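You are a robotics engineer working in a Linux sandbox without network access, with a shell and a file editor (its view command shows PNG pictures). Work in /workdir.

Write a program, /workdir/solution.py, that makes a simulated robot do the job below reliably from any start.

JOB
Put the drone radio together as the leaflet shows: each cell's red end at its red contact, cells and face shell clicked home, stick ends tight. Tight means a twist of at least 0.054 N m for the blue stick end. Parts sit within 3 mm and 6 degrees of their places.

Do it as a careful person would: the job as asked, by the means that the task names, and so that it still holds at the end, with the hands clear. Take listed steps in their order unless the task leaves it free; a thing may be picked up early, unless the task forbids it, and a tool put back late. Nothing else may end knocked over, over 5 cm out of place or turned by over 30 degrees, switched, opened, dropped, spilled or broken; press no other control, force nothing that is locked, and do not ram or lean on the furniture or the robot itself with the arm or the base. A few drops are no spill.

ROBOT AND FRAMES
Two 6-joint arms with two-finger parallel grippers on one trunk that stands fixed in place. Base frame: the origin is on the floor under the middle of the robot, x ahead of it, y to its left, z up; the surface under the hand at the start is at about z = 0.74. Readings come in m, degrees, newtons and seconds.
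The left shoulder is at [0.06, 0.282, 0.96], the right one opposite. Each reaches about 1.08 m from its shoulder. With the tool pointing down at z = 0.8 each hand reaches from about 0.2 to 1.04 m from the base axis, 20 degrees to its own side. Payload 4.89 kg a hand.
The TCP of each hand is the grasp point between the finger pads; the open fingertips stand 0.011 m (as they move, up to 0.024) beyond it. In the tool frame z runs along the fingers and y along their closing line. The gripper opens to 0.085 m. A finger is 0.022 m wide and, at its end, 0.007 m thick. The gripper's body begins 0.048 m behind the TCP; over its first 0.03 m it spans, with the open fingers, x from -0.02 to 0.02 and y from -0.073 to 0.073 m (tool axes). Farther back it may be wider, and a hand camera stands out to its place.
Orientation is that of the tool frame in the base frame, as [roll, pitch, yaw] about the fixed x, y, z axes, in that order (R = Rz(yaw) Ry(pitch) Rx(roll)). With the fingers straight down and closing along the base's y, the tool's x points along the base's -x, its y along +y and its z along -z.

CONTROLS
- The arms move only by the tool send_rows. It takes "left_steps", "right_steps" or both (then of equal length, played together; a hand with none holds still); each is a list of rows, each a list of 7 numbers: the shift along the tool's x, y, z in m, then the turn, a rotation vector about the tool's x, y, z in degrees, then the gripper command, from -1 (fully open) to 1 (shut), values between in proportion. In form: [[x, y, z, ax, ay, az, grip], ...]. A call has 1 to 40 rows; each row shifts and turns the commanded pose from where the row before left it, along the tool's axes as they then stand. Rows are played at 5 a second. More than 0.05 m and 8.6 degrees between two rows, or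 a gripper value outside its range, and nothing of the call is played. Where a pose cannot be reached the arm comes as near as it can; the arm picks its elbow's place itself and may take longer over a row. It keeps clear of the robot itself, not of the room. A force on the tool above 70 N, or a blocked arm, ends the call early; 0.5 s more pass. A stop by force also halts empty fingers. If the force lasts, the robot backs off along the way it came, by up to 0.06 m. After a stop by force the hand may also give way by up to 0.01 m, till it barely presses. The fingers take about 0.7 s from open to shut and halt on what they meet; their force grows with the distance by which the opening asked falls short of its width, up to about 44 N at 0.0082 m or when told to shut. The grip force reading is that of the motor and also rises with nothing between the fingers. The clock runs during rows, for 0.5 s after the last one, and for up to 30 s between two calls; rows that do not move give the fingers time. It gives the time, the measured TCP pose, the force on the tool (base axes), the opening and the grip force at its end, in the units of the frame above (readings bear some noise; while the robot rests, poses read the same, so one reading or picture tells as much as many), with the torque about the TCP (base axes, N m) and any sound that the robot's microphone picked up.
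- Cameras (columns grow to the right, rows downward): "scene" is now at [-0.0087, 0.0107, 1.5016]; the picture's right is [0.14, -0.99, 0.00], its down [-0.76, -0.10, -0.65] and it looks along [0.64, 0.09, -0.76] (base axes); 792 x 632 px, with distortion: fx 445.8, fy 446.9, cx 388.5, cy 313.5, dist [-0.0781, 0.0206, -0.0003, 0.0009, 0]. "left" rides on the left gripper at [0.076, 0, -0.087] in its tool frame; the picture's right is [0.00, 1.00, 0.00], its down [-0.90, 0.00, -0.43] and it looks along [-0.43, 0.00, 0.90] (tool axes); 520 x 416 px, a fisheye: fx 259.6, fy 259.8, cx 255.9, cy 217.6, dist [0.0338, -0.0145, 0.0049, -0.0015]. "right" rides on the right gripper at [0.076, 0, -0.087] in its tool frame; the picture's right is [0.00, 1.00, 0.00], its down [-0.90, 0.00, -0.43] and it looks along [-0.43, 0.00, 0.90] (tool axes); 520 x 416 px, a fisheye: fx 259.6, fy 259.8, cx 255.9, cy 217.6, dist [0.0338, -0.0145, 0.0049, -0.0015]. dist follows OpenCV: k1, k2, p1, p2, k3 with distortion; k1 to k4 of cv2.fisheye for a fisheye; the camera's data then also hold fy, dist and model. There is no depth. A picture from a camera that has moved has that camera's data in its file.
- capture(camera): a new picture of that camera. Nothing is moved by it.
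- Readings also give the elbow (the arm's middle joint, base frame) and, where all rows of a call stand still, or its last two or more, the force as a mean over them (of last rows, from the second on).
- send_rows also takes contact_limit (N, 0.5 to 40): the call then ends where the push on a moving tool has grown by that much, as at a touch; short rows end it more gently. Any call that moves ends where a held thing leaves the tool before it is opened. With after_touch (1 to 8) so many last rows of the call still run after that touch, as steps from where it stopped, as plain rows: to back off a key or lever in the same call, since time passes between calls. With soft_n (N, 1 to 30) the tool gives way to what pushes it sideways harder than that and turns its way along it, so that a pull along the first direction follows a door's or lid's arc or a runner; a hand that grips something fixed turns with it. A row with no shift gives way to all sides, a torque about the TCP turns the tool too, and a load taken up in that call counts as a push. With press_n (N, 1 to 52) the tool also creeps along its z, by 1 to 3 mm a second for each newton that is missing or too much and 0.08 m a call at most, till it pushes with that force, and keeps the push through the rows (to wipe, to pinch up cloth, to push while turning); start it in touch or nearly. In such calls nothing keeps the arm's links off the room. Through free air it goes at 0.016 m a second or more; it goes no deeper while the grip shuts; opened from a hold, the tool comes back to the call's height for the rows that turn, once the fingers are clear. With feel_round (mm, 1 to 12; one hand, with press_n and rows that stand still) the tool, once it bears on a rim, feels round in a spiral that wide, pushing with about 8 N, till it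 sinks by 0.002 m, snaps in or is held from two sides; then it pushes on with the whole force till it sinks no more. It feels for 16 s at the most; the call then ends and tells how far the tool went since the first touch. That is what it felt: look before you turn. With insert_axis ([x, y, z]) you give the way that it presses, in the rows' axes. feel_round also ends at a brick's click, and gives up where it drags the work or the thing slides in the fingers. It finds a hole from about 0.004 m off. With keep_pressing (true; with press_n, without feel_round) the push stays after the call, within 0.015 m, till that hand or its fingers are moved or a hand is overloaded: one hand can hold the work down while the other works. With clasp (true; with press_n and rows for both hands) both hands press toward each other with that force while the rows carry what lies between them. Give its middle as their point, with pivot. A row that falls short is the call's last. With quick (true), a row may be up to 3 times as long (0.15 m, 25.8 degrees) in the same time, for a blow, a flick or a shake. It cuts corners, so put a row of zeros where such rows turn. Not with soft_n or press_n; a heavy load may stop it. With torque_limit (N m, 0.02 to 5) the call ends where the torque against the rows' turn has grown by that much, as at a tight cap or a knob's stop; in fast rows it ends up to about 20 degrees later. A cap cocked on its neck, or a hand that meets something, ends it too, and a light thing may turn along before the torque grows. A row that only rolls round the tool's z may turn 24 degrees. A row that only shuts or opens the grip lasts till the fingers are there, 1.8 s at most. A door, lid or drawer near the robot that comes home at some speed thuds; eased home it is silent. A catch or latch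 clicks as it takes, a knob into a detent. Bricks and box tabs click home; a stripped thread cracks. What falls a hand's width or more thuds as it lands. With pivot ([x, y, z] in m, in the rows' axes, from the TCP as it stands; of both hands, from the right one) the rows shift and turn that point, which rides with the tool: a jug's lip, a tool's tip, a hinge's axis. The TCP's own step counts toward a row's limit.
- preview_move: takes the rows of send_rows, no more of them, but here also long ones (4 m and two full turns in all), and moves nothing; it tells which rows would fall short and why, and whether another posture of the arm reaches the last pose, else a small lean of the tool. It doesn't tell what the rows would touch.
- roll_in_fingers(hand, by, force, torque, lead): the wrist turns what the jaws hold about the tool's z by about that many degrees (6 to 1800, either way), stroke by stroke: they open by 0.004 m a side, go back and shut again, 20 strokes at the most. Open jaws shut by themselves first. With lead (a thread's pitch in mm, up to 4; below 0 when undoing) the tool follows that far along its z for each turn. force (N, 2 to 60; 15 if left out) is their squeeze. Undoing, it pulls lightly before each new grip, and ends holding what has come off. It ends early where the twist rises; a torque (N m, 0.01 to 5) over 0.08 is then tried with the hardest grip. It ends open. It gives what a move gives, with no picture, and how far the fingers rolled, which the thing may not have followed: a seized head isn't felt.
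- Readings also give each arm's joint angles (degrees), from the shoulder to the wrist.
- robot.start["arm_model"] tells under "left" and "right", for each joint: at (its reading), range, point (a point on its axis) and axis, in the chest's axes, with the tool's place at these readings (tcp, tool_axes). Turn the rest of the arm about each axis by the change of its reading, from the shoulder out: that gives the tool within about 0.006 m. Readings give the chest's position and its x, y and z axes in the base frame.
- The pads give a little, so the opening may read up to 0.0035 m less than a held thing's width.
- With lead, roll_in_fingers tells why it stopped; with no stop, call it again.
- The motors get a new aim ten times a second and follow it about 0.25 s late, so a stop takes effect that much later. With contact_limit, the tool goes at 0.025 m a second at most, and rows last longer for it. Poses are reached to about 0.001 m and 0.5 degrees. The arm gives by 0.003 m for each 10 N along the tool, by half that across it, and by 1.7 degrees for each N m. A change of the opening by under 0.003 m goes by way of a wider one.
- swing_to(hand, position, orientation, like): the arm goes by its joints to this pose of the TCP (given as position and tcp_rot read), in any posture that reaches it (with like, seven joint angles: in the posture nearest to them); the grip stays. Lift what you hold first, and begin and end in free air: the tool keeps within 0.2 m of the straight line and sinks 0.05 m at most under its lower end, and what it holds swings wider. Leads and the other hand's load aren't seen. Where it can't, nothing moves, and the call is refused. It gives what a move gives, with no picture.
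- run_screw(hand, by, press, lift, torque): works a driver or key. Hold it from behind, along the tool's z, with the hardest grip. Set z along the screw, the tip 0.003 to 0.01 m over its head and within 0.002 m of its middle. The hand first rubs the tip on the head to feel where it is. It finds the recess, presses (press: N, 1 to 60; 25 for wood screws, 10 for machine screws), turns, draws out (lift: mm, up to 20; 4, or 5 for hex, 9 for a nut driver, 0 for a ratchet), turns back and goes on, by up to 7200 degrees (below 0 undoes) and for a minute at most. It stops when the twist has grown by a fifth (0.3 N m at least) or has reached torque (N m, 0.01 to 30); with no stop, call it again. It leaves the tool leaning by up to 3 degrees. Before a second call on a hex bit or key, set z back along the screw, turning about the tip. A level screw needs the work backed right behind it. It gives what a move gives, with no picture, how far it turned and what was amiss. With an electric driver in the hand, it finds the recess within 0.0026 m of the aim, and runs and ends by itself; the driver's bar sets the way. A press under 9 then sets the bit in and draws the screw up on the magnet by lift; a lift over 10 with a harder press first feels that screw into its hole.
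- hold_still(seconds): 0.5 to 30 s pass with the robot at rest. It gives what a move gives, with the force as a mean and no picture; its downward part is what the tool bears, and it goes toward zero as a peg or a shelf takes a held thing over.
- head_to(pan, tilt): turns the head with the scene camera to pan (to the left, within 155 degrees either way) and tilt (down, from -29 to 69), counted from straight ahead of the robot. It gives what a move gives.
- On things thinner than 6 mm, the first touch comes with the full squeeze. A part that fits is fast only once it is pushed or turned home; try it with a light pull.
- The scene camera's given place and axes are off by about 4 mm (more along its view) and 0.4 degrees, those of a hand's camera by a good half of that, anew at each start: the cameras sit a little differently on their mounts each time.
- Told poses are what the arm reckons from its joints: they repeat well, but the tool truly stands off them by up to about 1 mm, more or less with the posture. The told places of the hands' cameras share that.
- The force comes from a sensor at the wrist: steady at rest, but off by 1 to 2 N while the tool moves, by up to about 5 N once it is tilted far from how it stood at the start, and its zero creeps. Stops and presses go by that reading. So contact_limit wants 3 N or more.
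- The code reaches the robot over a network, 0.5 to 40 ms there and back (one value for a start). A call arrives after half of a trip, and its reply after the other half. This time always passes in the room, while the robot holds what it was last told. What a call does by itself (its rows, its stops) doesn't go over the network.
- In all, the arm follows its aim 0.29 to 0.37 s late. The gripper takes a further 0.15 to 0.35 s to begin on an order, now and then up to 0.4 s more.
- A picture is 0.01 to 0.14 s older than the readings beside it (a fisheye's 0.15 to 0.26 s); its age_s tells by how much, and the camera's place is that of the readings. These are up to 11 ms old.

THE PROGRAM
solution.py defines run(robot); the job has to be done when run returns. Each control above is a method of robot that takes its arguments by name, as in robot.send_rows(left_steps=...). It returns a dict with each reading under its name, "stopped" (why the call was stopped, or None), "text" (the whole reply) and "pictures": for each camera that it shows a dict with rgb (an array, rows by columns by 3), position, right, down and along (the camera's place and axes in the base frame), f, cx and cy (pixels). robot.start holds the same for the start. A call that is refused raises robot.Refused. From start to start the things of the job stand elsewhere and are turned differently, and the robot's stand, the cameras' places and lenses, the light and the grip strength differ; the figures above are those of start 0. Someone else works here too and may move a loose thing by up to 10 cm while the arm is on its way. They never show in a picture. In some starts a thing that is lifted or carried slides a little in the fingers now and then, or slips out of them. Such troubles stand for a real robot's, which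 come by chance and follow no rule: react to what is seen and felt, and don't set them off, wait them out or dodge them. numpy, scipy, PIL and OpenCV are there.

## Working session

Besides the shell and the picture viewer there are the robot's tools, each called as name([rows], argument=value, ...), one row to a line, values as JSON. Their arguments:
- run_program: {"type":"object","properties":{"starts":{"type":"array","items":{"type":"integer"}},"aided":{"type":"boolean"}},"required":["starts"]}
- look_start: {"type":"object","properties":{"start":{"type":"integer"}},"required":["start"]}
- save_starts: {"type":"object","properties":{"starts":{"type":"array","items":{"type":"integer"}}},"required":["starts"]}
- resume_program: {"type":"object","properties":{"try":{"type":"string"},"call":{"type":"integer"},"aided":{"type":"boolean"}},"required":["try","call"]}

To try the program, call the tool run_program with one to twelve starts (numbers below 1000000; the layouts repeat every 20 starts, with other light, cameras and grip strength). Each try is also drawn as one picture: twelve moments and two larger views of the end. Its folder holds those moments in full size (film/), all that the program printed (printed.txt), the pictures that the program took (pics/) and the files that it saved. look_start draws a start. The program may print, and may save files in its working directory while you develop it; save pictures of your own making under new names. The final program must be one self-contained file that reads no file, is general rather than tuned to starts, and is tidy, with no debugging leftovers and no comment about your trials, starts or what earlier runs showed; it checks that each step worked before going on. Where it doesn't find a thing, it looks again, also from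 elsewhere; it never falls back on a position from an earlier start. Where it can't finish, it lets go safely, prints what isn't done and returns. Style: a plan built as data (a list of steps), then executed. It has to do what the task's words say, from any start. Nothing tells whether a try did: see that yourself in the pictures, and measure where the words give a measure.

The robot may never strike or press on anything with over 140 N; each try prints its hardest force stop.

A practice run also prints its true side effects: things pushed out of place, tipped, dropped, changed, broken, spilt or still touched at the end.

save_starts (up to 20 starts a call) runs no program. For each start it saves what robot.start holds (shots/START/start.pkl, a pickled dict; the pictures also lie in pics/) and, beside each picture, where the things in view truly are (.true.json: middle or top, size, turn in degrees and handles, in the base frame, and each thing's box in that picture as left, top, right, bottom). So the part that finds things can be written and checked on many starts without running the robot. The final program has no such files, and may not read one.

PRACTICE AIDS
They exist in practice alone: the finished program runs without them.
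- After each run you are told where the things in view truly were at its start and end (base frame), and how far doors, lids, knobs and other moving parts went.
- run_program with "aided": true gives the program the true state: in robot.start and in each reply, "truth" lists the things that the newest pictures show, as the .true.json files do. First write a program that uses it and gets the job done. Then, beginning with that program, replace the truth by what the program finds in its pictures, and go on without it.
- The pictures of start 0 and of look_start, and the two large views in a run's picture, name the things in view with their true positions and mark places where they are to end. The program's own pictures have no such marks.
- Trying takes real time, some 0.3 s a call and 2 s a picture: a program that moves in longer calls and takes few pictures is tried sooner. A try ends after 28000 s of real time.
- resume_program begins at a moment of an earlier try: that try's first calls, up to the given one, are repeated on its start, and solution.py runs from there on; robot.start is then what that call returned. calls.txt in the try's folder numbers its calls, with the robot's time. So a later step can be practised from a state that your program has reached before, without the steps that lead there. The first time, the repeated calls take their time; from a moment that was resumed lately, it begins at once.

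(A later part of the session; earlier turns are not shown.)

```bash
cd /workdir; cat src/g_job.py
```

```text
# ---------------------------------------------------------------------------------------------
# The job
# ---------------------------------------------------------------------------------------------

ATTEMPTS = 20
TOUCH = 4               # N
SNUG = 0.05             # N m
TIGHT = 0.054           # N m
THREAD_PITCH = 0.7      # mm
THREAD_LENGTH = 2.5 * MM
ROLLING_GAP = 26 * MM
PEG_HEIGHT = 6 * MM
BEARINGS = (0, 45, 22, -22)

Grasp = namedtuple('Grasp', 'tool width opening slack')


def fingertips(grasp):
    tip = fingertip_depth(grasp.opening)
    return apply(grasp.tool, [[0, side * grasp.opening / 2, tip] for side in (1, -1)])


def sweep(grasp):
    """Points that the fingertips pass as they come down and close."""
    across = np.linspace(grasp.width / 2 + 2 * MM, grasp.opening / 2 + 7 * MM, 5)
    along, tip = np.linspace(-11, 11, 5) * MM, fingertip_depth(grasp.opening)
    return apply(grasp.tool, list(itertools.product(along, [*across, *-across], [tip])))


def floor_for(part):
    """What the fingertips must stay above. A stick end on its block may stand beside a peg."""
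    kind, pose = part
    foot = pose[2, 3] + kind.model.lowest(pose[:3, :3])
    on_block = kind is ENDS and abs(pose[2, 2]) > 0.95 and foot > TABLE + 4 * MM
    return foot + PEG_HEIGHT if on_block else TABLE


def awkwardness(tool):
    """The price of turning the hand's camera away from the robot."""
    return (heading_of(tool) / 90) ** 2


def is_near(pose, seat, across, upward, degrees):
    return (apart(pose, seat) < across and pose[2, 3] - seat[2, 3] < upward
            and angle_between(pose[:3, 2], seat[:3, 2]) < degrees)


class Job(Bench):
    """Carries out the steps of the plan."""

    def __init__(self, robot):
        super().__init__(robot)
        self.refused = robot.Refused
        self.blocked = []   # where the fingertips have failed since they last took a part
        self.attempt = 0    # how many attempts at the present step have failed

    def next_of(self, steps):
        """The next step. Of twin seats the farther is filled first, to keep the way clear."""
        kind, action = steps[0].kind, steps[0].action
        twins = [step for step in steps[:2] if step.kind is kind and step.action is action]
        poses = [part.pose for part in self.loose if part.kind is kind]
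        ways = [sum(apart(self.radio @ step.seat, pose) for pose in poses) for step in twins]
        return twins[np.argmax(ways)]

    def carry_out(self, step):
        """Attempts a step until it has worked. Tells whether it has."""
        for self.attempt in range(ATTEMPTS):
            try:
                self.free_hands()
                step.action(self, step)
                return True
            except (Setback, self.refused) as setback:
                print(f'{title(step)}: {setback}')
        return False

    def free_hands(self):
        """Leaves both hands empty, open and above the work."""
        for hand in self.hands:
            if hand.held:
                self.set_down(hand)
            if hand.lost:
                self.dropped, hand.lost = self.note(*hand.lost), None
            if hand.grip > -1:
                self.let_go(hand)

    def let_go(self, hand):
        """Opens the fingers a little, draws them back and opens them fully."""
        if hand.pinching:
            hand.open(hand.gap + 8 * MM)
        if hand.aim[2, 3] < LOOK_HEIGHT:
            clear = hand.aim @ frame(-UP * 0.03)
            hand.move(clear, at_height(clear, max(clear[2, 3], LOOK_HEIGHT)))
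        hand.open(OPEN)

    def release(self, hand):
        """Lets go of the held part, which counts as loose until it is seen in its seat."""
        self.note(hand.held.kind, hand.pose @ hand.held.pose)
        self.let_go(hand)

    # Taking a part

    def squared(self, part):
        """A gimbal's black case does not show in the radio, so its bearing has to be guessed.

        It is first taken to be square with its pocket, and otherwise as the fingers fail there.
        """
        kind, pose = part
        in_radio = clearance(self.radio_bodies(), at_height(pose, TABLE)[None, :3, 3])[0] < 8 * MM
        if kind is not GIMBALS or pose[2, 2] < 0.7 or not in_radio:
            return part
        failures = sum(apart(frame(tips.mean(0)), pose) < 0.03 for tips in self.blocked)
        side = self.radio[:3, :3] @ turn('z', BEARINGS[failures % len(BEARINGS)])[:, 0]
        return self.note(kind, pose @ frame(rotation=turn('z', bearing(side @ pose[:3, :3]))))

    def choose_grasp(self, hand, part, seat):
        """The best way to take a part, given the room around it and the way it is to be mounted."""
        kind, pose = part
        others = [body for body in self.bodies(besides=part) if apart(body.pose, pose) < 0.3]
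        lowest, best = np.inf, None
        for price, tool in sorted(pinches(part), key=lambda pair: pair[0]):
            price += 0.2 * awkwardness(tool) + self.trespass(tool, pose)
            if price > lowest or not all(map(hand.reaches, (tool, shifted(tool, UP * 0.08)))):
                continue
            held = Part(kind, inverse(tool) @ pose)
            price += awkwardness(setting(held, seat)) if self.suits(hand, held, seat) else 5
            width = width_of(held)
            tips = apply(tool, gripper_points(width))[:, 2].min()
            lift = max(0, floor_for(part) + 1.5 * MM - tips)
            slack = max(0, kind.slack - lift)
            for rise, play in itertools.product((0, 0.5, 1), (kind.play, 5 * MM)):
                total = price + 4 * rise + 2 * (play < kind.play)
                if total < lowest:
                    raised = shifted(tool, UP * lift) @ frame(-UP * rise * slack)
                    grasp = Grasp(raised, width, width + play, (1 - rise) * slack)
                    total += self.crowding(grasp, others)
                    if total < lowest:
                        lowest, best = total, grasp
        if best is None:
            raise Setback(f'the {kind.name} cannot be taken as it lies')
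        return best

    def trespass(self, tool, pose):
        """The price of leaning the hand, or turning its camera, towards the leaflet."""
        place, camera = (other[0, 3] - self.radio[0, 3] for other in (pose, tool @ CAMERA_MOUNT))
        return (ramp(place, -0.1, 0.05) * (awkwardness(tool) + 20 * max(0, -tool[0, 2]))
                + 20 * ramp(camera - max(place, 0.08), 0, 0.04))

    def crowding(self, grasp, others):
        """The price of a grasp's coming near to other things, or to one that has failed."""
        points = apply(grasp.tool, gripper_points(grasp.opening))
        room = clearance(others, points[points[:, 2] < CARRY_HEIGHT]).min()
        tips = fingertips(grasp)
        gaps = [min(np.linalg.norm(tips - pair[::order], axis=1).max() for order in (1, -1))
                for pair in self.blocked]
        wariness = 8 * (self.attempt > 0) + 20 * min(len(self.blocked), 3)
        return (30 * ramp(room, 2 * MM, -2 * MM) + 15 * ramp(np.array(gaps), 12 * MM, 2 * MM).sum()
                + wariness * np.sqrt(self.obstructed(sweep(grasp)).mean()))

    def suits(self, hand, held, seat):
        """Whether a part can be mounted as it is held."""
        tool = setting(held, seat)
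        fingers = apply(tool, gripper_points(width_of(held) + 6 * MM))
        return (hand.reaches(tool) and np.linalg.norm(lean_of(tool)) < 15
                and clearance(self.radio_bodies(), fingers[fingers[:, 2] < CARRY_HEIGHT]).min() > 0)

    def pick(self, hand, part, seat):
        """Takes a part. The grasp counts as blocked until it has worked."""
        kind, grasp = part.kind, self.choose_grasp(hand, part, seat)
        self.blocked.append(fingertips(grasp))
        view = self.look_from(hand, grasp.tool @ frame(-UP * 0.065))
        others = self.bodies(besides=part)
        rating, pose = rate(kind, part.pose, [view], others, (2, 2, 0.1, 0.1, 0.1, 2))
        if rating < 0.6 * kind.rating:
            pose = part.pose
            if overlap(kind, pose, [view], others) < 0.35:
                raise Setback(f'the {kind.name} has been moved')
        tool = pose @ inverse(part.pose) @ grasp.tool
        hand.open(grasp.opening)
        hand.move(tool @ frame(-UP * 0.05))
        if not hand.feel(tool, TOUCH, step=5 * MM):
            if np.linalg.norm((tool - hand.pose)[:3, 3]) > grasp.slack + MM:
                raise Setback('the fingers met something')
            hand.move(hand.aim @ frame(-UP * 1.5 * MM))
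        hand.shut()
        if not -4 * MM < hand.gap - grasp.width < max(2 * MM, 0.11 * grasp.width):
            raise Setback(f'the fingers missed the {kind.name}')
        self.blocked.clear()
        in_tool = inverse(hand.pose) @ pose
        hand.held = Part(kind, shifted(in_tool, [0, -apply(in_tool, UP * kind.pinch)[1], 0]))
        self.forget(part)

    def weigh_up(self, hand, view):
        """Measures how the held part sits in the fingers, where it may have slid.

        A slide along the line of sight hardly shows, so one is only believed on clear evidence.
        """
        kind, in_tool = hand.held
        pinch, rated = frame(apply(in_tool, UP * kind.pinch)), []
        for down, across, tilt in itertools.product((0, 4, 8), (0, 5, -5), (0, 10, -10)):
            slide = frame(np.array([across, 0, down]) * MM, turn('y', tilt))
            guess = hand.pose @ pinch @ slide @ inverse(pinch) @ in_tool
            rating, pose = rate(kind, guess, [view], self.bodies(), IN_FINGERS, hand.pose[:3, :3])
            merit = 0.75 * rating if down or across or tilt else rating
            rated.append((merit, rating, pose))
            if merit > 1.2 * kind.rating:
                break
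        _, rating, pose = best_first(rated)[0]
        if rating < 0.7 * kind.rating:
            raise Setback(f'the {kind.name} has slid out of true')
        hand.held = Part(kind, inverse(hand.pose) @ pose)
        return Body(kind.model, pose)

    # Setting a part down

    def set_down(self, hand):
        """Puts the held part on bare table, the right way up as far as the hand can lean."""
        for tool in self.landings(hand):
            self.go(hand, shifted(tool, UP * 0.025), CARRY_HEIGHT + 0.015)
            hand.feel(shifted(tool, -UP * 8 * MM), TOUCH)
            if hand.pose[2, 3] < tool[2, 3] + 8 * MM:
                break
        self.release(hand)

    def landings(self, hand):
        """Poses of the tool at which the held part can be set down, best first.

        One that is to lie is laid crosswise, so that the hand can take it either way round.
        """
        kind, in_tool = hand.held
        lean = righting(hand.held)[0]
        points = np.r_[apply(in_tool, kind.model.lattice()), gripper_points(hand.gap + kind.play)]
        places = MAP[::3, ::3].reshape(-1, 3)
        places = places[places[:, 0] < self.radio[0, 3] + 0.02]
        room = self.free_room()
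        rated = []
        for heading in (-120, -90, -60, 60, 90) if abs(lean) > 20 else (-90, -45, 0, 45, 90):
            rotation = tool_rotation(heading) @ turn('y', lean)
            offsets = points @ rotation.T
            rise = -offsets[:, 2].min()
            low = offsets[offsets[:, 2] + rise < 0.045, :2]
            low = np.unique(np.round(low / MAP_STEP), axis=0) * MAP_STEP
            merit = np.minimum(room(places[:, None, :2] + low).min(1), 0.03)
            merit += np.minimum(room(places[:, :2]), 0.06) / 2
            merit -= 0.03 * np.linalg.norm(places - hand.aim[:3, 3], axis=1)
            merit -= 0.05 * abs(rotation[0] @ in_tool[:3, 2])
            rated += [(merit[i], frame(places[i] + UP * rise, rotation))
                      for i in np.argsort(-merit)[:300]]
        tools = []
        for _, tool in best_first(rated):
            stretch = hand.posture(tool_at(tool[:3, 3], LOOK_HEIGHT)).stretch
            handy = hand.reaches(tool) and 0.3 < stretch < 0.68
            if handy and len(tools) < 3 and all(apart(tool, other) > 0.06 for other in tools):
                tools.append(tool)
        return tools

    # The steps

    def mount(self, step):
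        """Takes a part and puts it in its place. One that is nearly there is first pushed on."""
        if self.attempt and self.mapped and self.is_seated(step, self.hand_for(self.radio)):
            return
        if not any(part.kind is step.kind for part in self.loose):
            self.survey()
        parts = [part for part in self.loose if part.kind is step.kind]
        if not parts:
            raise Setback(f'no loose {step.kind.name} is in sight')
        part = min(parts, key=lambda part: apart(part.pose, self.radio @ step.seat))
        hand = self.hand_for(part.pose)
        self.calibrate(hand)
        part, seat = self.squared(self.sight(hand, part)), self.radio @ step.seat
        self.pick(hand, part, seat)
        if not (step.clicks and self.attempt % 3 and is_near(part.pose, seat, 6 * MM, 8 * MM, 10)):
            self.bring(hand, step)
        self.insert(hand, step)
        if not self.is_seated(step, hand):
            raise Setback('it is not home')

    def bring(self, hand, step):
        """Carries the held part to just above its seat, measuring both on the way down."""
        tool, radio = self.setting_for(hand, step), self.radio
        hides_radio = step.kind is FACE
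        if hides_radio:
            tool = shifted(tool, -np.copysign(0.14, tool[0, 1]) * tool[:3, 1])
        over = self.carrying_height(hand, tool)
        view = self.look_from(hand, at_height(tool, over + hand.overhang()), over)
        self.take_stock(hand, view, radio_shows=True)
        if hides_radio and apart(radio, self.radio) < 2 * MM:
            self.radio = radio
        tool = shifted(self.setting_for(hand, step), UP * step.lead_in)
        view = self.look_from(hand, tool, self.carrying_height(hand, tool))
        self.take_stock(hand, view, radio_shows=not hides_radio)
        hand.held = Part(step.kind, shifted(hand.held.pose, [-step.kind.loom, 0, 0]))

    def setting_for(self, hand, step):
        if not self.suits(hand, hand.held, self.radio @ step.seat):
            raise Setback(f'the {step.kind.name} has to be taken afresh')
        return setting(hand.held, self.radio @ step.seat)

    def take_stock(self, hand, view, radio_shows):
        held = self.weigh_up(hand, view)
        if radio_shows and not self.measure_radio([view], self.mounted, [held]):
            raise Setback('the radio has been moved')

    def insert(self, hand, step):
        """Pushes the held part home, feeling for the way in if it bears on a rim."""
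        tool = self.setting_for(hand, step)
        hand.sounds = ''
        hand.move(at_height(tool, min(hand.aim[2, 3], tool[2, 3] + step.lead_in - 2 * MM)))
        hand.feel(shifted(tool, -UP * 8 * MM), step.push)
        for search in ({}, {'feel_round': 3}):
            if hand.pose[2, 3] - tool[2, 3] > 2.5 * MM and 'snap' not in hand.sounds:
                hand.send([STILL] * 5, press_n=max(step.push, 8), **search)
        if step.clicks and 'snap' not in hand.sounds:
            hand.feel(shifted(hand.aim, -UP * 12 * MM), 1.6 * step.push)
        self.release(hand)

    def is_seated(self, step, hand):
        """Looks at the radio and tells whether the part of a step is in its place."""
        kind = step.kind
        before = {name: part for name, part in self.mounted.items() if name != step.name}
        after = {**before, step.name: (kind.model, step.seat)}
        views = self.find_radio(hand, [after, before], step.seat)
        self.mounted = before
        if not views:
            return False
        seat = self.radio @ step.seat
        rating, pose = rate(kind, seat, views, self.radio_bodies(), (3, 3, 5, 4, 4, 4))
        if rating < kind.rating:
            return False
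        part = self.note(kind, pose)
        if is_near(pose, seat, 2.8 * MM, step.leeway, 6):
            self.forget(part)
            self.mounted = after
        return self.mounted is after

    def tighten(self, step):
        """Screws a stick end down and proves the twist that it bears."""
        if self.attempt:
            self.mount(step)
        kind, seat = step.kind, self.radio @ step.seat
        home = replace(step, seat=shifted(step.seat, -UP * THREAD_LENGTH), leeway=1.8 * MM)
        grip = apply(seat, UP * (kind.pinch - kind.depth + fingertip_depth(0) - THREAD_LENGTH))
        hand, tool = self.hand_for(seat), tool_at(grip, grip[2])
        self.go(hand, shifted(tool, UP * 0.03))
        hand.open(ROLLING_GAP)
        for _ in range(6):
            if not hand.feel(tool, TOUCH, step=5 * MM):
                raise Setback('the fingers met something')
            reply = hand.call('roll_in_fingers', resync=True, hand=hand.side, by=720,
                              lead=THREAD_PITCH, force=15, torque=SNUG)
            hand.open(ROLLING_GAP)
            hand.move(shifted(tool, UP * 2 * MM))
            if 'twist' in reply['text'] and self.bears_twist(hand, tool):
                self.let_go(hand)
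                if not self.is_seated(home, hand):
                    raise Setback('it is stiff but not down')
                return
        raise Setback('it does not come tight')

    def bears_twist(self, hand, tool):
        """Turns a stick end on in small steps, with the hardest grip. Tells whether it is tight.

        It stops when the torque is well above what is asked for; a weak grip slips sooner.
        """
        hand.move(shifted(tool, UP * MM))
        zero, twists = np.mean([hand.twist(2.5) for _ in range(8)]), [0, 0]
        hand.shut()
        hand.feel(shifted(hand.aim, -UP * 3 * MM), TOUCH)
        while len(twists) < 15 and np.mean(twists[-3:]) < 1.4 * TIGHT:
            twists.append(hand.twist(2.5) - zero)
        hand.open(ROLLING_GAP)
        return len(twists) < 15 or np.mean(twists[-10:]) >= TIGHT


# ---------------------------------------------------------------------------------------------
# The plan
# ---------------------------------------------------------------------------------------------

@dataclass(eq=False)
class Step:
    """What is to be done with a part. Right and left are those of someone who holds the radio."""
    action: callable
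    name: str
    seat: np.ndarray    # the part's place in the back shell
    kind: Kind
    leeway: float       # by how much it may seem to stand above that place
    lead_in: float      # the height over it at which the part is still clear of everything
    push: float         # N, to put it there
    clicks: bool = False


def seat_at(x, y, z, rotation=np.eye(3)):
    """A pose in the back shell, in millimetres."""
    return frame(np.array([x, y, z]) * MM, rotation)


IN_BAY = dict(kind=CELLS, leeway=2 * MM, lead_in=18 * MM, push=12, clicks=True)
IN_POCKET = dict(kind=GIMBALS, leeway=3 * MM, lead_in=14 * MM, push=8)
ON_SHELL = dict(kind=FACE, leeway=1.5 * MM, lead_in=24 * MM, push=12, clicks=True)
ON_STICK = dict(kind=ENDS, leeway=3.5 * MM, lead_in=11 * MM, push=5)
RED_END_RIGHT = turn('y', 90)

PLAN = [
    Step(Job.mount, 'right cell', seat_at(40, -31, 17, RED_END_RIGHT), **IN_BAY),
    Step(Job.mount, 'left cell', seat_at(-40, -31, 17, RED_END_RIGHT), **IN_BAY),
    Step(Job.mount, 'right gimbal', seat_at(48, 22, 4.5), **IN_POCKET),
    Step(Job.mount, 'left gimbal', seat_at(-48, 22, 4.5), **IN_POCKET),
    Step(Job.mount, 'face shell', seat_at(0, 0, 14.2), **ON_SHELL),
    Step(Job.mount, 'right stick end', seat_at(48, 22, 43.5), **ON_STICK),
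    Step(Job.tighten, 'right stick end', seat_at(48, 22, 43.5), **ON_STICK),
    Step(Job.mount, 'left stick end', seat_at(-48, 22, 43.5), **ON_STICK),
    Step(Job.tighten, 'left stick end', seat_at(-48, 22, 43.5), **ON_STICK),
]


def title(step):
    return f'{step.action.__name__} the {step.name}'


def run(robot):
    job = Job(robot)
    undone = list(PLAN)
    while undone and job.carry_out(step := job.next_of(undone)):
        undone.remove(step)
    try:
        job.free_hands()
        for hand in job.hands:
            job.park(hand)
    except (Setback, robot.Refused) as setback:
        print(f'The hands could not be drawn clear: {setback}')
    print('Not done: ' + ', '.join(map(title, undone)) if undone else 'The radio is together.')
```

```bash
cd /workdir; cat src/e_hand.py src/f_bench.py
```

```text
# ---------------------------------------------------------------------------------------------
# Hands
# ---------------------------------------------------------------------------------------------

CAMERA_MOUNT = frame((0.0756, 0, -0.0872), turn('zy', (90, -25.46)))
SHOULDERS = {'left': (0.06, 0.42, 0.96), 'right': (0.06, -0.42, 0.96)}   # on the first joint's axis
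ARM_OFFSET, WRIST_LENGTH, HAND_LENGTH = 0.1335, 0.1, 0.242
STILL = np.zeros(6)
OPEN = 0.085
REACH = 0.795
WRIST_RANGE = 168
ROW_TURN = 8

Posture = namedtuple('Posture', 'swing twist stretch height')


class Setback(Exception):
    """An attempt at a step went wrong; another may be made."""


def tool_rotation(heading, lean=np.zeros(3)):
    """Fingers down and camera looking along a heading, then leaned by a rotation vector."""
    return spun(lean) @ turn('xyz', (180, 0, 180 + heading))


def lean_of(tool):
    return unit(np.cross(-UP, tool[:3, 2])) * angle_between(-UP, tool[:3, 2])


def heading_of(tool):
    return bearing(spun(-lean_of(tool)) @ -tool[:3, 0])


class Hand:
    """One arm with its gripper and camera. aim is the commanded pose of the tool."""

    def __init__(self, robot, side):
        self.robot, self.side = robot, side
        self.shoulder = np.array(SHOULDERS[side])
        self.camera = Camera()
        self.calibrated = False
        self.grip = -1.0
        self.held = None    # a part in the fingers, with its pose in the tool frame
        self.lost = None    # a part that has left them, with the pose at which it did
        self.sounds = ''
        self._read(robot.start)
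        self.aim = self.pose

    def _read(self, reply):
        side, text = self.side, reply.get('text', '')
        self.pose = frame(reply[side + '_position'], turn('xyz', reply[side + '_tcp_rot']))
        self.gap = reply[side + '_finger_gap']
        self.torque = np.array(reply[side + '_ft_torque'])
        self.stopped = reply.get('stopped') or ('out of reach' if 'out of reach' in text else '')
        self.sounds += ' '.join(line for line in text.splitlines() if line.startswith('heard'))

    def call(self, control, resync=False, **arguments):
        """Uses one of the robot's controls, and notices if the held part is lost meanwhile."""
        reply = getattr(self.robot, control)(**arguments)
        self._read(reply)
        if resync or self.stopped:
            self.aim = self.pose
        if self.held and ('left the tool' in self.stopped or self.gap < 0.6 * width_of(self.held)):
            self.held, self.lost = None, Part(self.held.kind, self.pose @ self.held.pose)
            raise Setback(f'the {self.lost.kind.name} slipped out of the fingers')
        return reply

    def send(self, rows, **options):
        """Plays rows of shifts and turns. Tells whether they all ran."""
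        for first in range(0, len(rows), 40):
            steps = [[*map(float, row), self.grip] for row in rows[first:first + 40]]
            self.call('send_rows', resync='press_n' in options,
                      **{self.side + '_steps': steps}, **options)
            if self.stopped:
                return False
        return True

    def posture(self, tool):
        """How the arm stands at a pose of the tool."""
        wrist = apply(tool, -UP * HAND_LENGTH) - self.shoulder
        offset = np.copysign(ARM_OFFSET, self.shoulder[1])
        skew = np.arcsin(np.clip(offset / np.hypot(*wrist[:2]), -1, 1))
        swing = bearing(wrist) + np.degrees(skew)
        across = turn('z', swing)[:, 1]
        ahead = unit(np.cross(tool[:3, 2], across))
        forearm = wrist - WRIST_LENGTH * ahead + offset * across
        return Posture(swing, angle_between(ahead, -tool[:3, 0]), np.linalg.norm(forearm),
                       self.shoulder[2] + forearm[2] - TABLE)

    def reaches(self, tool):
        posture = self.posture(tool)
        return posture.twist < WRIST_RANGE and posture.stretch < REACH and posture.height > 0.12

    def winding(self, tool):
        """The heading of a pose of the tool, counted from the middle of the wrist's range."""
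        swing = self.posture(tool).swing
        return swing + wrap(heading_of(tool) - swing)

    def rows_to(self, goal, step):
        """Rows along a straight line, with the wrist turning the way that its range allows."""
        start = self.aim
        first, last = self.winding(start), self.winding(goal)
        shift, lean = goal[:3, 3] - start[:3, 3], lean_of(goal) - lean_of(start)
        turning = abs(last - first) + np.linalg.norm(lean)
        count = int(max(np.linalg.norm(shift) / step, turning / ROW_TURN)) + 1
        rows = []
        if np.allclose(start, goal, atol=5e-5):
            return rows
        for part in np.arange(1, count + 1) / count:
            rotation = tool_rotation(first + part * (last - first), lean_of(start) + part * lean)
            change = inverse(self.aim) @ frame(start[:3, 3] + part * shift, rotation)
            spin = Rotation.from_matrix(change[:3, :3]).as_rotvec(degrees=True)
            row = np.r_[np.round(change[:3, 3], 4), np.round(spin, 2)]
            self.aim = self.aim @ frame(row[:3], spun(row[3:]))
            rows.append(row)
        return rows

    def move(self, *goals, step=0.03):
        """Moves through free air, from goal to goal, and comes to rest."""
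        rows = [row for goal in goals for row in self.rows_to(goal, step)]
        if not self.send(rows + [STILL] * 4):
            raise Setback(f'the {self.side} arm was stopped: {self.stopped}')
        if np.linalg.norm(self.pose[:3, 3] - goals[-1][:3, 3]) > 6 * MM:
            self.aim = self.pose
            raise Setback(f'the {self.side} arm fell short')

    def feel(self, goal, limit, step=2 * MM):
        """Moves slowly until the push has grown by a limit. Tells whether it got there freely."""
        return self.send(self.rows_to(goal, step) + [STILL] * 2, contact_limit=limit)

    def travel(self, goal, height, frontier):
        """Goes up, over and down. Beyond the frontier, an x, it only goes straight in and out."""
        goals = [goal]
        turning = abs(self.winding(goal) - self.winding(self.aim))
        turning += angle_between(self.aim[:3, 2], goal[:3, 2])
        if apart(self.aim, goal) > 0.05 or turning > 30:
            first, last = (at_height(pose, max(height, pose[2, 3])) for pose in (self.aim, goal))
            inside = [shifted(end, [min(0, frontier - end[0, 3]), 0, 0]) for end in (first, last)]
            goals = [first, *inside, last, goal]
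        elif goal[2, 3] > self.aim[2, 3]:
            goals = [at_height(self.aim, goal[2, 3]), goal]
        self.move(*goals, step=0.025 if self.held else 0.04)

    def overhang(self):
        """How far the fingers, or what they hold, reach below the TCP."""
        if not self.held:
            return fingertip_depth(0)
        model, pose = body_of(self.held)
        return apply(pose, model.middle)[2] + np.abs(pose[2, :3]) @ model.half

    def open(self, gap):
        self.held = None
        self.grip = float(np.clip(1 - 2 * gap / OPEN, -1, 1))
        self.send([STILL])

    def shut(self):
        self.open(0)

    @property
    def pinching(self):
        return self.grip == 1

    def twist(self, degrees):
        """Turns the tool about its z and tells the torque about the vertical that it then bears."""
        self.send(self.rows_to(self.aim @ frame(rotation=turn('z', degrees)), MM))
        return self.torque[2]

    def look(self):
        """A picture. Its camera's place also tells best where the tool has come to."""
        picture = self.robot.capture(camera=self.side)['pictures'][self.side]
        self.aim = self.pose = camera_pose(picture) @ inverse(CAMERA_MOUNT)
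        return View(picture, self.camera, [Body(gripper_model(self.gap), self.pose)])


# ---------------------------------------------------------------------------------------------
# The bench
# ---------------------------------------------------------------------------------------------

PARKING = {'left': (0.35, 0.52, 1.08), 'right': (0.35, -0.52, 1.08)}
SURVEY = [(0.50, 0.38), (0.64, 0.38), (0.64, 0.18), (0.50, 0.18),
          (0.50, -0.02), (0.64, -0.02), (0.64, -0.20), (0.50, -0.20)]
SURVEY_SHIFTS = [(0, 0), (0.05, 0.08), (-0.09, -0.07), (0.04, -0.09)]
SURVEY_HEIGHT = TABLE + 0.26
LOOK_HEIGHT = TABLE + 0.105
CARRY_HEIGHT = TABLE + 0.066
LOW_HEIGHT = TABLE + 0.035
ASIDE = np.array([-0.035, 0.035, 0.0])
NEARBY = 0.13
MAP_STEP = 4 * MM
MAP = np.mgrid[WORK_AREA[0][0]:WORK_AREA[1][0]:MAP_STEP, WORK_AREA[0][1]:WORK_AREA[1][1]:MAP_STEP,
               TABLE:TABLE + 1][..., 0].transpose(1, 2, 0)


def tool_at(xy, z, heading=0):
    return frame([xy[0], xy[1], z], tool_rotation(heading))


def around(xy, reach):
    return np.subtract(xy[:2], reach), np.add(xy[:2], reach)


class Bench:
    """The hands, and what they have seen: the radio, the parts in it and the loose ones."""

    def __init__(self, robot):
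        self.hands = [Hand(robot, side) for side in SHOULDERS]
        self.radio = None
        self.mounted = {BACK.name: (BACK_SHELL, np.eye(4))}
        self.loose = []
        self.dropped = None  # the loose part that is only known by where it left the fingers
        self.missed = []     # parts that a close look did not find where they were thought to be
        self.bare = None     # which points of the MAP are table with only loose parts on it
        self.close_views = []
        self.shifts = itertools.cycle(SURVEY_SHIFTS)

    @property
    def mapped(self):
        return self.bare is not None

    def radio_bodies(self):
        return [Body(model, self.radio @ place) for model, place in self.mounted.values()]

    def bodies(self, besides=None):
        return self.radio_bodies() + [body_of(part) for part in self.loose if part is not besides]

    def forget(self, part):
        self.loose = [other for other in self.loose if other is not part]

    def note(self, kind, pose):
        """Notes a loose part, in place of any of its kind that was thought to be there."""
        for other in self.loose:
            gap = np.linalg.norm((middle_of(*other) - middle_of(kind, pose))[:2])
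            if other.kind is kind and gap < (NEARBY if other is self.dropped else 12 * MM):
                self.forget(other)
        self.loose.append(Part(kind, pose))
        return self.loose[-1]

    def hand_for(self, pose):
        for hand in self.hands:
            if hand.reaches(tool_at(pose[:3, 3], LOOK_HEIGHT + 0.07)):
                return hand
        raise Setback('it is out of reach')

    def park(self, hand):
        goal = tool_at(PARKING[hand.side], PARKING[hand.side][2])
        if apart(hand.aim, goal) > 0.02:
            clear = at_height(hand.aim, max(hand.aim[2, 3], LOOK_HEIGHT + 0.04))
            hand.move(clear, goal, step=0.04)

    def go(self, hand, goal, over=CARRY_HEIGHT):
        """Takes a hand to a pose, over all that lies on the table and in front of the leaflet."""
        for other in self.hands:
            if other is not hand:
                self.park(other)
        frontier = 1.0 if self.radio is None else self.radio[0, 3] + 0.07
        hand.travel(goal, over + hand.overhang(), frontier)

    def carrying_height(self, hand, goal):
        """The height at which a part clears all on its way. Low is best, in case it should fall."""
        points = np.concatenate([apply(pose, model.lattice(3)) for model, pose in self.bodies()])
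        tall = points[points[:, 2] > LOW_HEIGHT - 5 * MM, None, :2]
        way = np.linspace(hand.aim[:2, 3], goal[:2, 3], 16)
        load = apply(hand.held.pose, hand.held.kind.model.lattice(2))
        berth = np.linalg.norm(load[:, :2], axis=1).max() + 0.03
        return LOW_HEIGHT if np.all(np.linalg.norm(tall - way, axis=-1) > berth) else CARRY_HEIGHT

    def look_from(self, hand, goal, over=CARRY_HEIGHT):
        self.go(hand, goal, over)
        return hand.look()

    def look_twice(self, hand, xy, height=LOOK_HEIGHT):
        """Two close views of a place."""
        above = tool_at(xy, height)
        return [self.look_from(hand, pose) for pose in (shifted(above, ASIDE), above)]

    def survey(self):
        """Looks the whole table over, each time from other places, for the radio and the parts."""
        hand, shift = self.hands[0], next(self.shifts)
        stations = [tool_at(np.add(xy, shift), SURVEY_HEIGHT) for xy in SURVEY]
        views = [self.look_from(hand, pose) for pose in stations if hand.reaches(pose)]
        if not self.spot_radio(views, WORK_AREA, [self.mounted]) and self.radio is None:
            raise Setback('the radio is not in sight')
        self.calibrate(hand)
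        self.loose = []
        for kind, count in ((FACE, 1), (GIMBALS, 2), (CELLS, 2), (ENDS, 2)):
            count -= sum(model is kind.model for model, _ in self.mounted.values())
            for pose in self.likeliest(kind, count, views) if count else []:
                self.note(kind, pose)
        self.map_table(views)

    def likeliest(self, kind, count, views):
        """Where so many parts of a kind seem to be. Places searched in vain come last."""
        found, known = [], self.bodies()
        searched = [part.pose for part in self.missed if part.kind is kind]
        for fallen in (False, True):
            found += sightings(kind, views, WORK_AREA, known, fallen, most=10)
            ranked = best_first((rating - sum(apart(pose, old) < 0.03 for old in searched), pose)
                                for rating, pose in unexplained(kind, found, known)
                                if rating > 0.65 * kind.rating)
            if sum(merit > 0 for merit, _ in ranked) >= count:
                break
        return [pose for _, pose in ranked[:count]]

    def map_table(self, views):
        points = MAP.reshape(-1, 3)
        bare = sum(view.sees(points) * (view.shows_table(points) - 0.65) for view in views) > 0
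        bare |= clearance([body_of(part) for part in self.loose], points) < 14 * MM
        self.bare = cv2.medianBlur(bare.reshape(MAP.shape[:2]).astype(np.uint8), 3)

    def free_room(self):
        """A function that tells how far places are from anything that is not bare table."""
        taken = clearance(self.bodies(), MAP.reshape(-1, 3) + UP * 8 * MM) < 8 * MM
        bare = np.pad(self.bare & ~taken.reshape(self.bare.shape), 1)
        room = cv2.distanceTransform(bare, cv2.DIST_L2, 3) * MAP_STEP

        def room_at(places):
            cells = np.round((places - WORK_AREA[0]) / MAP_STEP).astype(int) + 1
            return room[tuple(np.moveaxis(np.clip(cells, 0, np.array(room.shape) - 1), -1, 0))]
        return room_at

    def obstructed(self, points):
        """At which points the close views show neither table nor any part, but something else."""
        corners = np.array([[[x, y, 0]] for x in (-MM, MM) for y in (-MM, MM)])
        points = (points + corners).reshape(-1, 3)
        free, strange = False, False
        for view in self.close_views:
            eye, seen, table = view.pose[:3, 3], view.sees(points), view.shows_table(points)
            free |= seen & table
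            strange |= seen & ~table & (cast(self.bodies(), eye, unit(points - eye))[2] < 0)
        return (strange & ~free).reshape(4, -1).all(axis=0)

    def spot_radio(self, views, area, builds):
        """Searches an area for the radio, in any of the given builds. Tells whether it is there."""
        fits = []
        for parts in builds:
            kind, rise = (FACE, parts[FACE.name][1][2, 3]) if FACE.name in parts else (BACK, 0)
            spots = [(score, pose, view) for view in views
                     for score, pose in spot(kind, view, area, floor=TABLE + rise)[:2]]
            fits += [fit(parts.values(), at_height(pose, TABLE), [view], ON_TABLE)
                     for _, pose, view in best_first(spots)[:6]]
        return self.adopt(max(fits, key=lambda result: result.quality, default=Fit(None)))

    def measure_radio(self, views, parts, others=()):
        """Brings the radio's pose up to date. Tells whether it is still about where it was."""
        return self.adopt(fit(parts.values(), self.radio, views, ON_TABLE, others))

    def adopt(self, result):
        good = result.quality > 0.45
        if good:
            self.radio = result.pose
        return good

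    def find_radio(self, hand, builds, seat):
        """Two close views of a seat in which the radio has been measured; none if it is lost."""
        self.calibrate(hand)
        for _ in range(2):
            place = self.radio[:3, 3]
            views = self.look_twice(hand, (self.radio @ seat)[:3, 3])
            if any(self.measure_radio(views, parts) for parts in builds):
                return views
            views += self.look_twice(hand, place - [0.04, 0, 0], SURVEY_HEIGHT - 0.04)
            if not self.spot_radio(views, around(place, NEARBY), builds):
                break
        return []

    def calibrate(self, hand):
        """Learns from views of the radio how a hand's camera sits on its mount."""
        if hand.calibrated:
            return
        above = self.radio[:3, 3]
        if hand.camera.hue is None:
            self.look_from(hand, tool_at(above - [0.12, 0.15, 0], SURVEY_HEIGHT))
        stations = [tool_at(above + ASIDE, LOOK_HEIGHT + 0.03)]
        stations += [tool_at(above, LOOK_HEIGHT + 0.01, heading) for heading in (-80, 80, 0)]
        views = [self.look_from(hand, pose) for pose in stations]
        self.spot_radio(views[-1:], around(above, NEARBY), [self.mounted])
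        result = fit(self.mounted.values(), self.radio, views, ON_TABLE, calibrate=hand.camera,
                     reaches=(9, 9, 7, 5, 4, 3, 2, 2, 2))
        if result.quality < 0.68:
            hand.camera.correction = np.zeros(6)
            raise Setback('the views of the radio do not agree')
        self.radio, hand.calibrated = result.pose, True

    def look_along(self, hand, pose):
        """A view of one end of a lying stick end, from as low as what stands around it allows."""
        middle, heading = middle_of(ENDS, pose), bearing(pose[:3, 2] * np.copysign(1, pose[0, 2]))
        for lean, back in ((-30, 0), (-15, 0.03), (0, 0.06)):
            rotation = tool_rotation(heading) @ turn('y', lean)
            tool = frame(middle, rotation) @ frame([back, 0, -0.095])
            sight = np.linspace((tool @ CAMERA_MOUNT)[:3, 3], middle, 40)[:-3]
            if hand.reaches(tool) and clearance(self.bodies(), sight).min() > 6 * MM:
                break
        return self.look_from(hand, tool)

    def way_round(self, hand, pose, views):
        """Tells the ends of a stick end apart."""
        if abs(pose[2, 2]) > 0.95:
            rotation = turn('x', 0 if pose[2, 2] > 0 else 180)
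            pose, freedom = centred(STICK_END, rotation, middle_of(ENDS, pose)), ENDS.freedom
        else:
            views, freedom = views + [self.look_along(hand, pose)], ANYHOW
        pose = rate(ENDS, pose, views, self.bodies(), freedom)[1]
        return rate(ENDS, hole_first(pose, views), views, self.bodies(), freedom)[1]

    def sight(self, hand, part):
        """Finds and measures a loose part from close by, also if it was moved or has fallen."""
        self.forget(part)
        kind, xy, known = part.kind, middle_of(*part), self.bodies()
        for height in (LOOK_HEIGHT, LOOK_HEIGHT + 0.06):
            views = self.close_views = self.look_twice(hand, xy, height)
            found = sightings(kind, views, around(xy, NEARBY), known)
            if not found or found[0][0] < 1.35 * kind.rating:
                found += sightings(kind, views, around(xy, NEARBY), known, fallen=True)
                below = resting(kind.model, part.pose[:3, :3], xy)
                guesses = [part.pose, *guesses_after_fall(kind, below, views[::-1], known)]
                found += [rate(kind, guess, views, known, ANYHOW, fallen=True) for guess in guesses]
            rating, pose = (unexplained(kind, found, known) or [(0, part.pose)])[0]
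            close = np.linalg.norm((middle_of(kind, pose) - xy)[:2]) < 0.03
            if rating > kind.rating and (close or height > LOOK_HEIGHT):
                return self.note(kind, self.way_round(hand, pose, views) if kind is ENDS else pose)
            if rating > 0.6 * kind.rating:
                xy = middle_of(kind, pose)
        self.loose = [other for other in self.loose if other.kind is not kind]
        self.missed.append(part)
        raise Setback(f'the {kind.name} is not where it was')
```

```bash
cd /workdir; cat src/d_kinds.py src/a_geom.py
```

```text
# ---------------------------------------------------------------------------------------------
# The kinds of part
# ---------------------------------------------------------------------------------------------

@dataclass(eq=False)
class Kind:
    """A kind of part: how it looks, how it lies and how it is taken."""
    name: str
    model: Model
    shades: tuple           # the shades that tell it from other things
    grain: float            # resolution of the search for it
    tile: float             # width of that search's tiles, over the camera's height
    level: float            # height of its telling features when it rests
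    attitudes: list         # the ways in which it normally rests
    tumbles: list           # the other ways in which it may lie after a fall
    freedom: tuple          # doubt in a pose found by that search, see fit()
    rating: float = 0.0     # the least rating of a true sighting from close by
    overrun: float = 1.0    # the weight of its shades well beyond its outline, as on a plug
    spins: tuple = (0,)     # turns about its z that leave it the same
    jaws: tuple = ()        # bearings about its z at which the fingers can close; none if round
    spans: tuple = ()       # its widths between the fingers along its x, y and z, in millimetres
    play: float = 0.0       # by how much more they open to take it
    pinch: float = 0.0      # the place on its z that is pinched ...
    depth: float = 0.0      # ... how far the fingertips reach beyond that ...
    slack: float = 0.0      # ... and by how much they may fall short
    loom: float = 0.0       # by how much it seems nearer to the camera than it is when held


def headings(step, lean=0, span=360):
    return [turn('yz', (lean, heading)) for heading in np.arange(0, span, step)]


QUARTERS, ALL_ROUND = (0, 90, 180, 270), tuple(range(0, 360, 15))
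ON_TABLE = (10, 10, 0.02, 0.02, 0.02, 6)
IN_FINGERS = (2, 0.5, 2, 0.5, 4, 0.5)
ANYHOW = (8, 8, 8, 15, 15, 15)
PROP_HEIGHT = 20 * MM   # of the blocks and rests on which a part may lie

BACK = Kind('back shell', BACK_SHELL, (BLACK, GREEN), grain=4 * MM, tile=3, level=7 * MM,
            attitudes=headings(10), tumbles=[], freedom=ON_TABLE)
FACE = Kind('face shell', FACE_SHELL, (WHITE, BLACK), grain=3 * MM, tile=3, level=20 * MM,
            attitudes=headings(10), tumbles=[], freedom=ON_TABLE, rating=0.4, jaws=QUARTERS,
            spans=(12, 22, 34), play=14 * MM, pinch=28 * MM, depth=6 * MM, slack=3 * MM,
            loom=0.4 * MM)
CELLS = Kind('cell', CELL, (GREEN, RED), grain=2 * MM, tile=0.5, level=9 * MM,
             attitudes=headings(15, 90),
             tumbles=headings(45, 60) + headings(45, 120) + headings(360) + headings(360, 180),
             freedom=(8, 8, 4, 10, 10, 10), rating=0.45,
             spans=(18, 18, 65), play=14 * MM, pinch=0, depth=7 * MM, slack=4 * MM, loom=0.7 * MM)
GIMBALS = Kind('gimbal', GIMBAL, (BLACK, WHITE), grain=1.5 * MM, tile=0.3, level=26 * MM,
               attitudes=headings(15, span=90),
               tumbles=headings(30, 90) + headings(45, 25) + headings(45, 140),
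               freedom=ON_TABLE, rating=0.38, spins=QUARTERS, jaws=QUARTERS,
               spans=(40, 40, 45), play=14 * MM, pinch=15 * MM, depth=5.5 * MM, slack=6 * MM)
ENDS = Kind('stick end', STICK_END, (BLUE,), grain=1.5 * MM, tile=0.3, level=10 * MM,
            attitudes=headings(360), tumbles=headings(30, 90) + headings(360, 180),
            freedom=(8, 8, 5, 0.02, 0.02, 0.02), rating=0.6, overrun=3, spins=ALL_ROUND,
            spans=(14, 14, 18), play=12 * MM, pinch=11 * MM, depth=7 * MM, slack=8.5 * MM,
            loom=0.7 * MM)

Part = namedtuple('Part', 'kind pose')


def body_of(part):
    return Body(part.kind.model, part.pose)


def least_resemblance(pose, patches, fallen):
    scores = np.array([patch.resemblance(pose, fallen) for patch in patches])
    return np.nanmin(scores) if np.isfinite(scores).any() else 0.0


def overlap(kind, pose, views, known, fallen=False):
    """The least resemblance over those views that show the part."""
    patches = [Patch(kind, view, middle_of(kind, pose), known) for view in views]
    return least_resemblance(pose, patches, fallen)


def rate(kind, pose, views, known, freedom, axes=np.eye(3), fallen=False):
    """Refines the pose of a part and rates, from 0 to 1, how well the views bear it out.

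    No part can be sunk in the table, and a fallen one has to lie on something.
    """
    pose, quality = fit([(kind.model, np.eye(4))], pose, views, freedom, known, axes)
    rise = pose[2, 3] + kind.model.lowest(pose[:3, :3]) - TABLE
    afloat = min(rise - PROP_HEIGHT, clearance(known, apply(pose, kind.model.lattice(3))).min())
    credible = ramp(max(-rise, afloat if fallen else 0), 12 * MM, 5 * MM)
    return credible * quality * overlap(kind, pose, views, known, fallen), pose


def guesses_after_fall(kind, pose, views, known):
    """The likeliest poses, at any height and in any attitude, of what the first view shows."""
    middle = middle_of(kind, pose)
    sight = unit(middle - views[0].pose[:3, 3])
    patches = [Patch(kind, view, middle, known, 30 * MM, 1) for view in views[:2]]
    merit = functools.partial(least_resemblance, patches=patches, fallen=True)

    def climb(pose, steps):
        """Shifts a pose for as long as its resemblance grows."""
        best = merit(pose)
        for step, shift in itertools.product(steps, (sight, *np.eye(3)[:2])):
            for sign in (1, -1):
                while (trial := merit(shifted(pose, sign * step * shift))) > best:
                    best, pose = trial, shifted(pose, sign * step * shift)
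        return best, pose

    rises = np.arange(-4, 42, 4) * MM
    pose = max((shifted(pose, sight * rise / sight[2]) for rise in rises), key=merit)
    poses = [centred(kind.model, rotation, middle_of(kind, pose))
             for rotation in kind.tumbles + kind.attitudes[::3]]
    poses = sorted(poses, key=merit, reverse=True)[:16]
    climbed = best_first(climb(other, (6 * MM, 2 * MM)) for other in poses + [pose])
    return [pose, *poses[:3], *(other for _, other in climbed[:4])]


def sightings(kind, views, area, known, fallen=False, most=4):
    """Where two or more views agree on a kind of part, as (rating, pose), best first."""
    source = {id(pose): (score, pose, view) for view in views
              for score, pose in spot(kind, view, area, known, fallen)}
    rated = []
    for _, pose in distinct(kind, [found[:2] for found in source.values()])[:most]:
        first, middle = source[id(pose)][2], middle_of(kind, pose)
        rest = [view for view in views if view is not first and view.sees(middle[None])[0]]
        seeing = [first] + sorted(rest, key=lambda view: apart(view.pose, pose))[:2]
        if rest and fallen:
            rated += [rate(kind, guess, seeing, known, ANYHOW, fallen=True)
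                      for guess in guesses_after_fall(kind, pose, seeing, known)]
        elif rest:
            rated.append(rate(kind, pose, seeing, known, kind.freedom))
    return unexplained(kind, rated, known)


def unexplained(kind, rated, known):
    """The (rating, pose) pairs, best first, that lie neither in a known body nor in each other."""
    kept = []
    for rating, pose in best_first(rated):
        bodies = [*known, *(Body(kind.model, other) for _, other in kept)]
        if clearance(bodies, middle_of(kind, pose)[None])[0] > 4 * MM:
            kept.append((rating, pose))
    return kept


def hole_first(pose, views):
    """The pose of a stick end, turned end for end if the views show its dark hole at the head."""
    turned = pose @ frame(2 * STICK_END.middle, turn('x', 180))
    circle = np.array([rotation[:, 0] for rotation in headings(30)])
    evidence = 0
    for view, (foot, sign) in itertools.product(views, ((pose, 1), (turned, -1))):
        squareness = foot[:3, 2] @ unit(foot[:3, 3] - view.pose[:3, 3])
        centre, rim = (view.sample(view.image, view.project(apply(foot, circle * radius)))[:, 2] + 1
                       for radius in (1 * MM, 4.2 * MM))
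        evidence += sign * ramp(squareness, 0.45, 0.9) * (0.65 - centre.min() / np.median(rim))
    return turned if evidence < 0 else pose


# ---------------------------------------------------------------------------------------------
# Ways to hold a part
# ---------------------------------------------------------------------------------------------

LEANS = (-30, 60)   # how far the tool can lean near the table, with its camera down and up


def top_of(part, up=UP):
    """The direction of a part that points up when it is mounted; for a cell, that nearest to up."""
    axis = part.pose[:3, 2]
    return unit(up - axis * (axis @ up) + [1e-6, 0, 0]) if part.kind is CELLS else axis


def width_of(held):
    """The width between the fingers of a part whose pose is given in the tool frame."""
    return held.kind.spans[np.abs(held.pose[1, :3]).argmax()] * MM


def righting(held):
    """The tool's lean for setting a held part down, and the quarter turns that it is then off."""
    top = top_of(held, -UP)
    if abs(top[1]) > 0.7:
        return 0, 2
    tilt = np.degrees(np.arctan2(top[0], -top[2]))
    quarters = next(n for n in (0, 1, -1, 2, -2) if LEANS[0] - 15 <= tilt - 90 * n <= LEANS[1] + 15)
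    return np.clip(tilt - 90 * quarters, *LEANS), abs(quarters)


def closing_lines(part):
    """The directions along which the fingers can close on a part as it lies."""
    kind, axes = part.kind, part.pose[:3, :3]
    if not kind.jaws and abs(axes[2, 2]) < np.cos(np.radians(8)):
        lines = [unit(np.cross(UP, axes[:, 2])), axes[:, 2]]
        lines += [-line for line in lines]
    else:
        lines = [axes @ turn('z', angle)[:, 0] for angle in kind.jaws or ALL_ROUND]
    return [line for line in lines if abs(line[2]) < 0.5]


def pinches(part):
    """Poses of the tool that pinch a part, each with the price of being out of the ordinary."""
    kind, pose = part
    for line in closing_lines(part):
        down, top = unit(line * line[2] - UP), top_of(part)
        tilt = np.degrees(np.arctan2(np.cross(top, down) @ line, -down @ top))
        tilt *= abs(top @ line) < 0.7
        crosswise = kind is CELLS and abs(line @ pose[:3, 2]) < 0.5
        places = (0, 12, -12, 24, -24) if crosswise else (0,)
        for lean in {np.clip(tilt, -30, 30), *([-30, -15, 0, 15, 30] if abs(tilt) > 10 else [])}:
            along = spun(line * lean) @ down
            axes = np.column_stack([np.cross(line, along), line, along])
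            held = Part(kind, inverse(frame(rotation=axes)) @ pose)
            width = width_of(held)
            price = abs(wrap(tilt - lean)) / 8 + 8 * righting(held)[1] + width / MM / kind.spans[0]
            for place, aside in itertools.product(places, (0, 4, -4, 8, -8)):
                pinch = frame(apply(pose, UP * (kind.pinch + place * MM)), axes)
                yield (price + (abs(place) + abs(aside)) / 2,
                       pinch @ frame([aside * MM, 0, kind.depth - fingertip_depth(width)]))


def setting(held, seat):
    """The pose of the tool that puts a held part at a seat, with the camera towards the robot."""
    kind, in_tool = held
    if kind is CELLS:
        along, down = in_tool[:3, 2], -top_of(held, -UP)
        axes = np.column_stack([down, np.cross(along, down), along])
        return seat @ inverse(frame(in_tool[:3, 3], axes))
    tools = [seat @ frame(rotation=turn('z', spin)) @ inverse(in_tool) for spin in kind.spins]
    return min(tools, key=lambda tool: abs(heading_of(tool)))


"""Puts the drone radio together: cells, gimbals, face shell and stick ends.

The parts are found by matching solid models of them to the cameras' pictures. Poses are
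4 x 4 matrices in the base frame, lengths are metres and angles degrees unless noted.
"""
import functools
import itertools
from collections import namedtuple
from dataclasses import dataclass, field, replace

import cv2
import numpy as np
from scipy.spatial.transform import Rotation

MM = 0.001
TABLE = 0.740
UP = np.array([0.0, 0.0, 1.0])


# ---------------------------------------------------------------------------------------------
# Frames
# ---------------------------------------------------------------------------------------------

def turn(axes, degrees):
    return Rotation.from_euler(axes, degrees, degrees=True).as_matrix()


def spun(degrees):
    """The rotation by a rotation vector."""
    return Rotation.from_rotvec(degrees, degrees=True).as_matrix()


def frame(origin=(0.0, 0.0, 0.0), rotation=np.eye(3)):
    pose = np.eye(4)
    pose[:3, :3], pose[:3, 3] = rotation, origin
    return pose


def inverse(pose):
    return frame(-pose[:3, :3].T @ pose[:3, 3], pose[:3, :3].T)


def apply(pose, points):
    return np.asarray(points) @ pose[:3, :3].T + pose[:3, 3]


def shifted(pose, shift):
    return frame(pose[:3, 3] + shift, pose[:3, :3])


def at_height(pose, z):
    return shifted(pose, UP * (z - pose[2, 3]))


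def nudged(pose, twist, axes=np.eye(3)):
    """The pose shifted by twist[:3] and turned about its origin by twist[3:] (radians)."""
    spin = Rotation.from_rotvec(axes @ twist[3:]).as_matrix()
    return frame(pose[:3, 3] + axes @ twist[:3], spin @ pose[:3, :3])


def unit(vectors):
    return vectors / np.maximum(np.linalg.norm(vectors, axis=-1, keepdims=True), 1e-12)


def angle_between(a, b):
    return np.degrees(np.arccos(np.clip(unit(a) @ unit(b), -1, 1)))


def bearing(vector):
    return np.degrees(np.arctan2(vector[1], vector[0]))


def wrap(degrees):
    return (degrees + 180) % 360 - 180


def apart(a, b):
    """Horizontal distance between the origins of two poses."""
    return np.linalg.norm(a[:2, 3] - b[:2, 3])


def ramp(values, zero, one):
    """0 up to one bound, 1 from the other on, and in proportion between them."""
    return np.clip((values - zero) / (one - zero), 0, 1)


def best_first(scored):
    """Tuples that begin with a score, sorted by it."""
    return sorted(scored, key=lambda entry: -entry[0])
```

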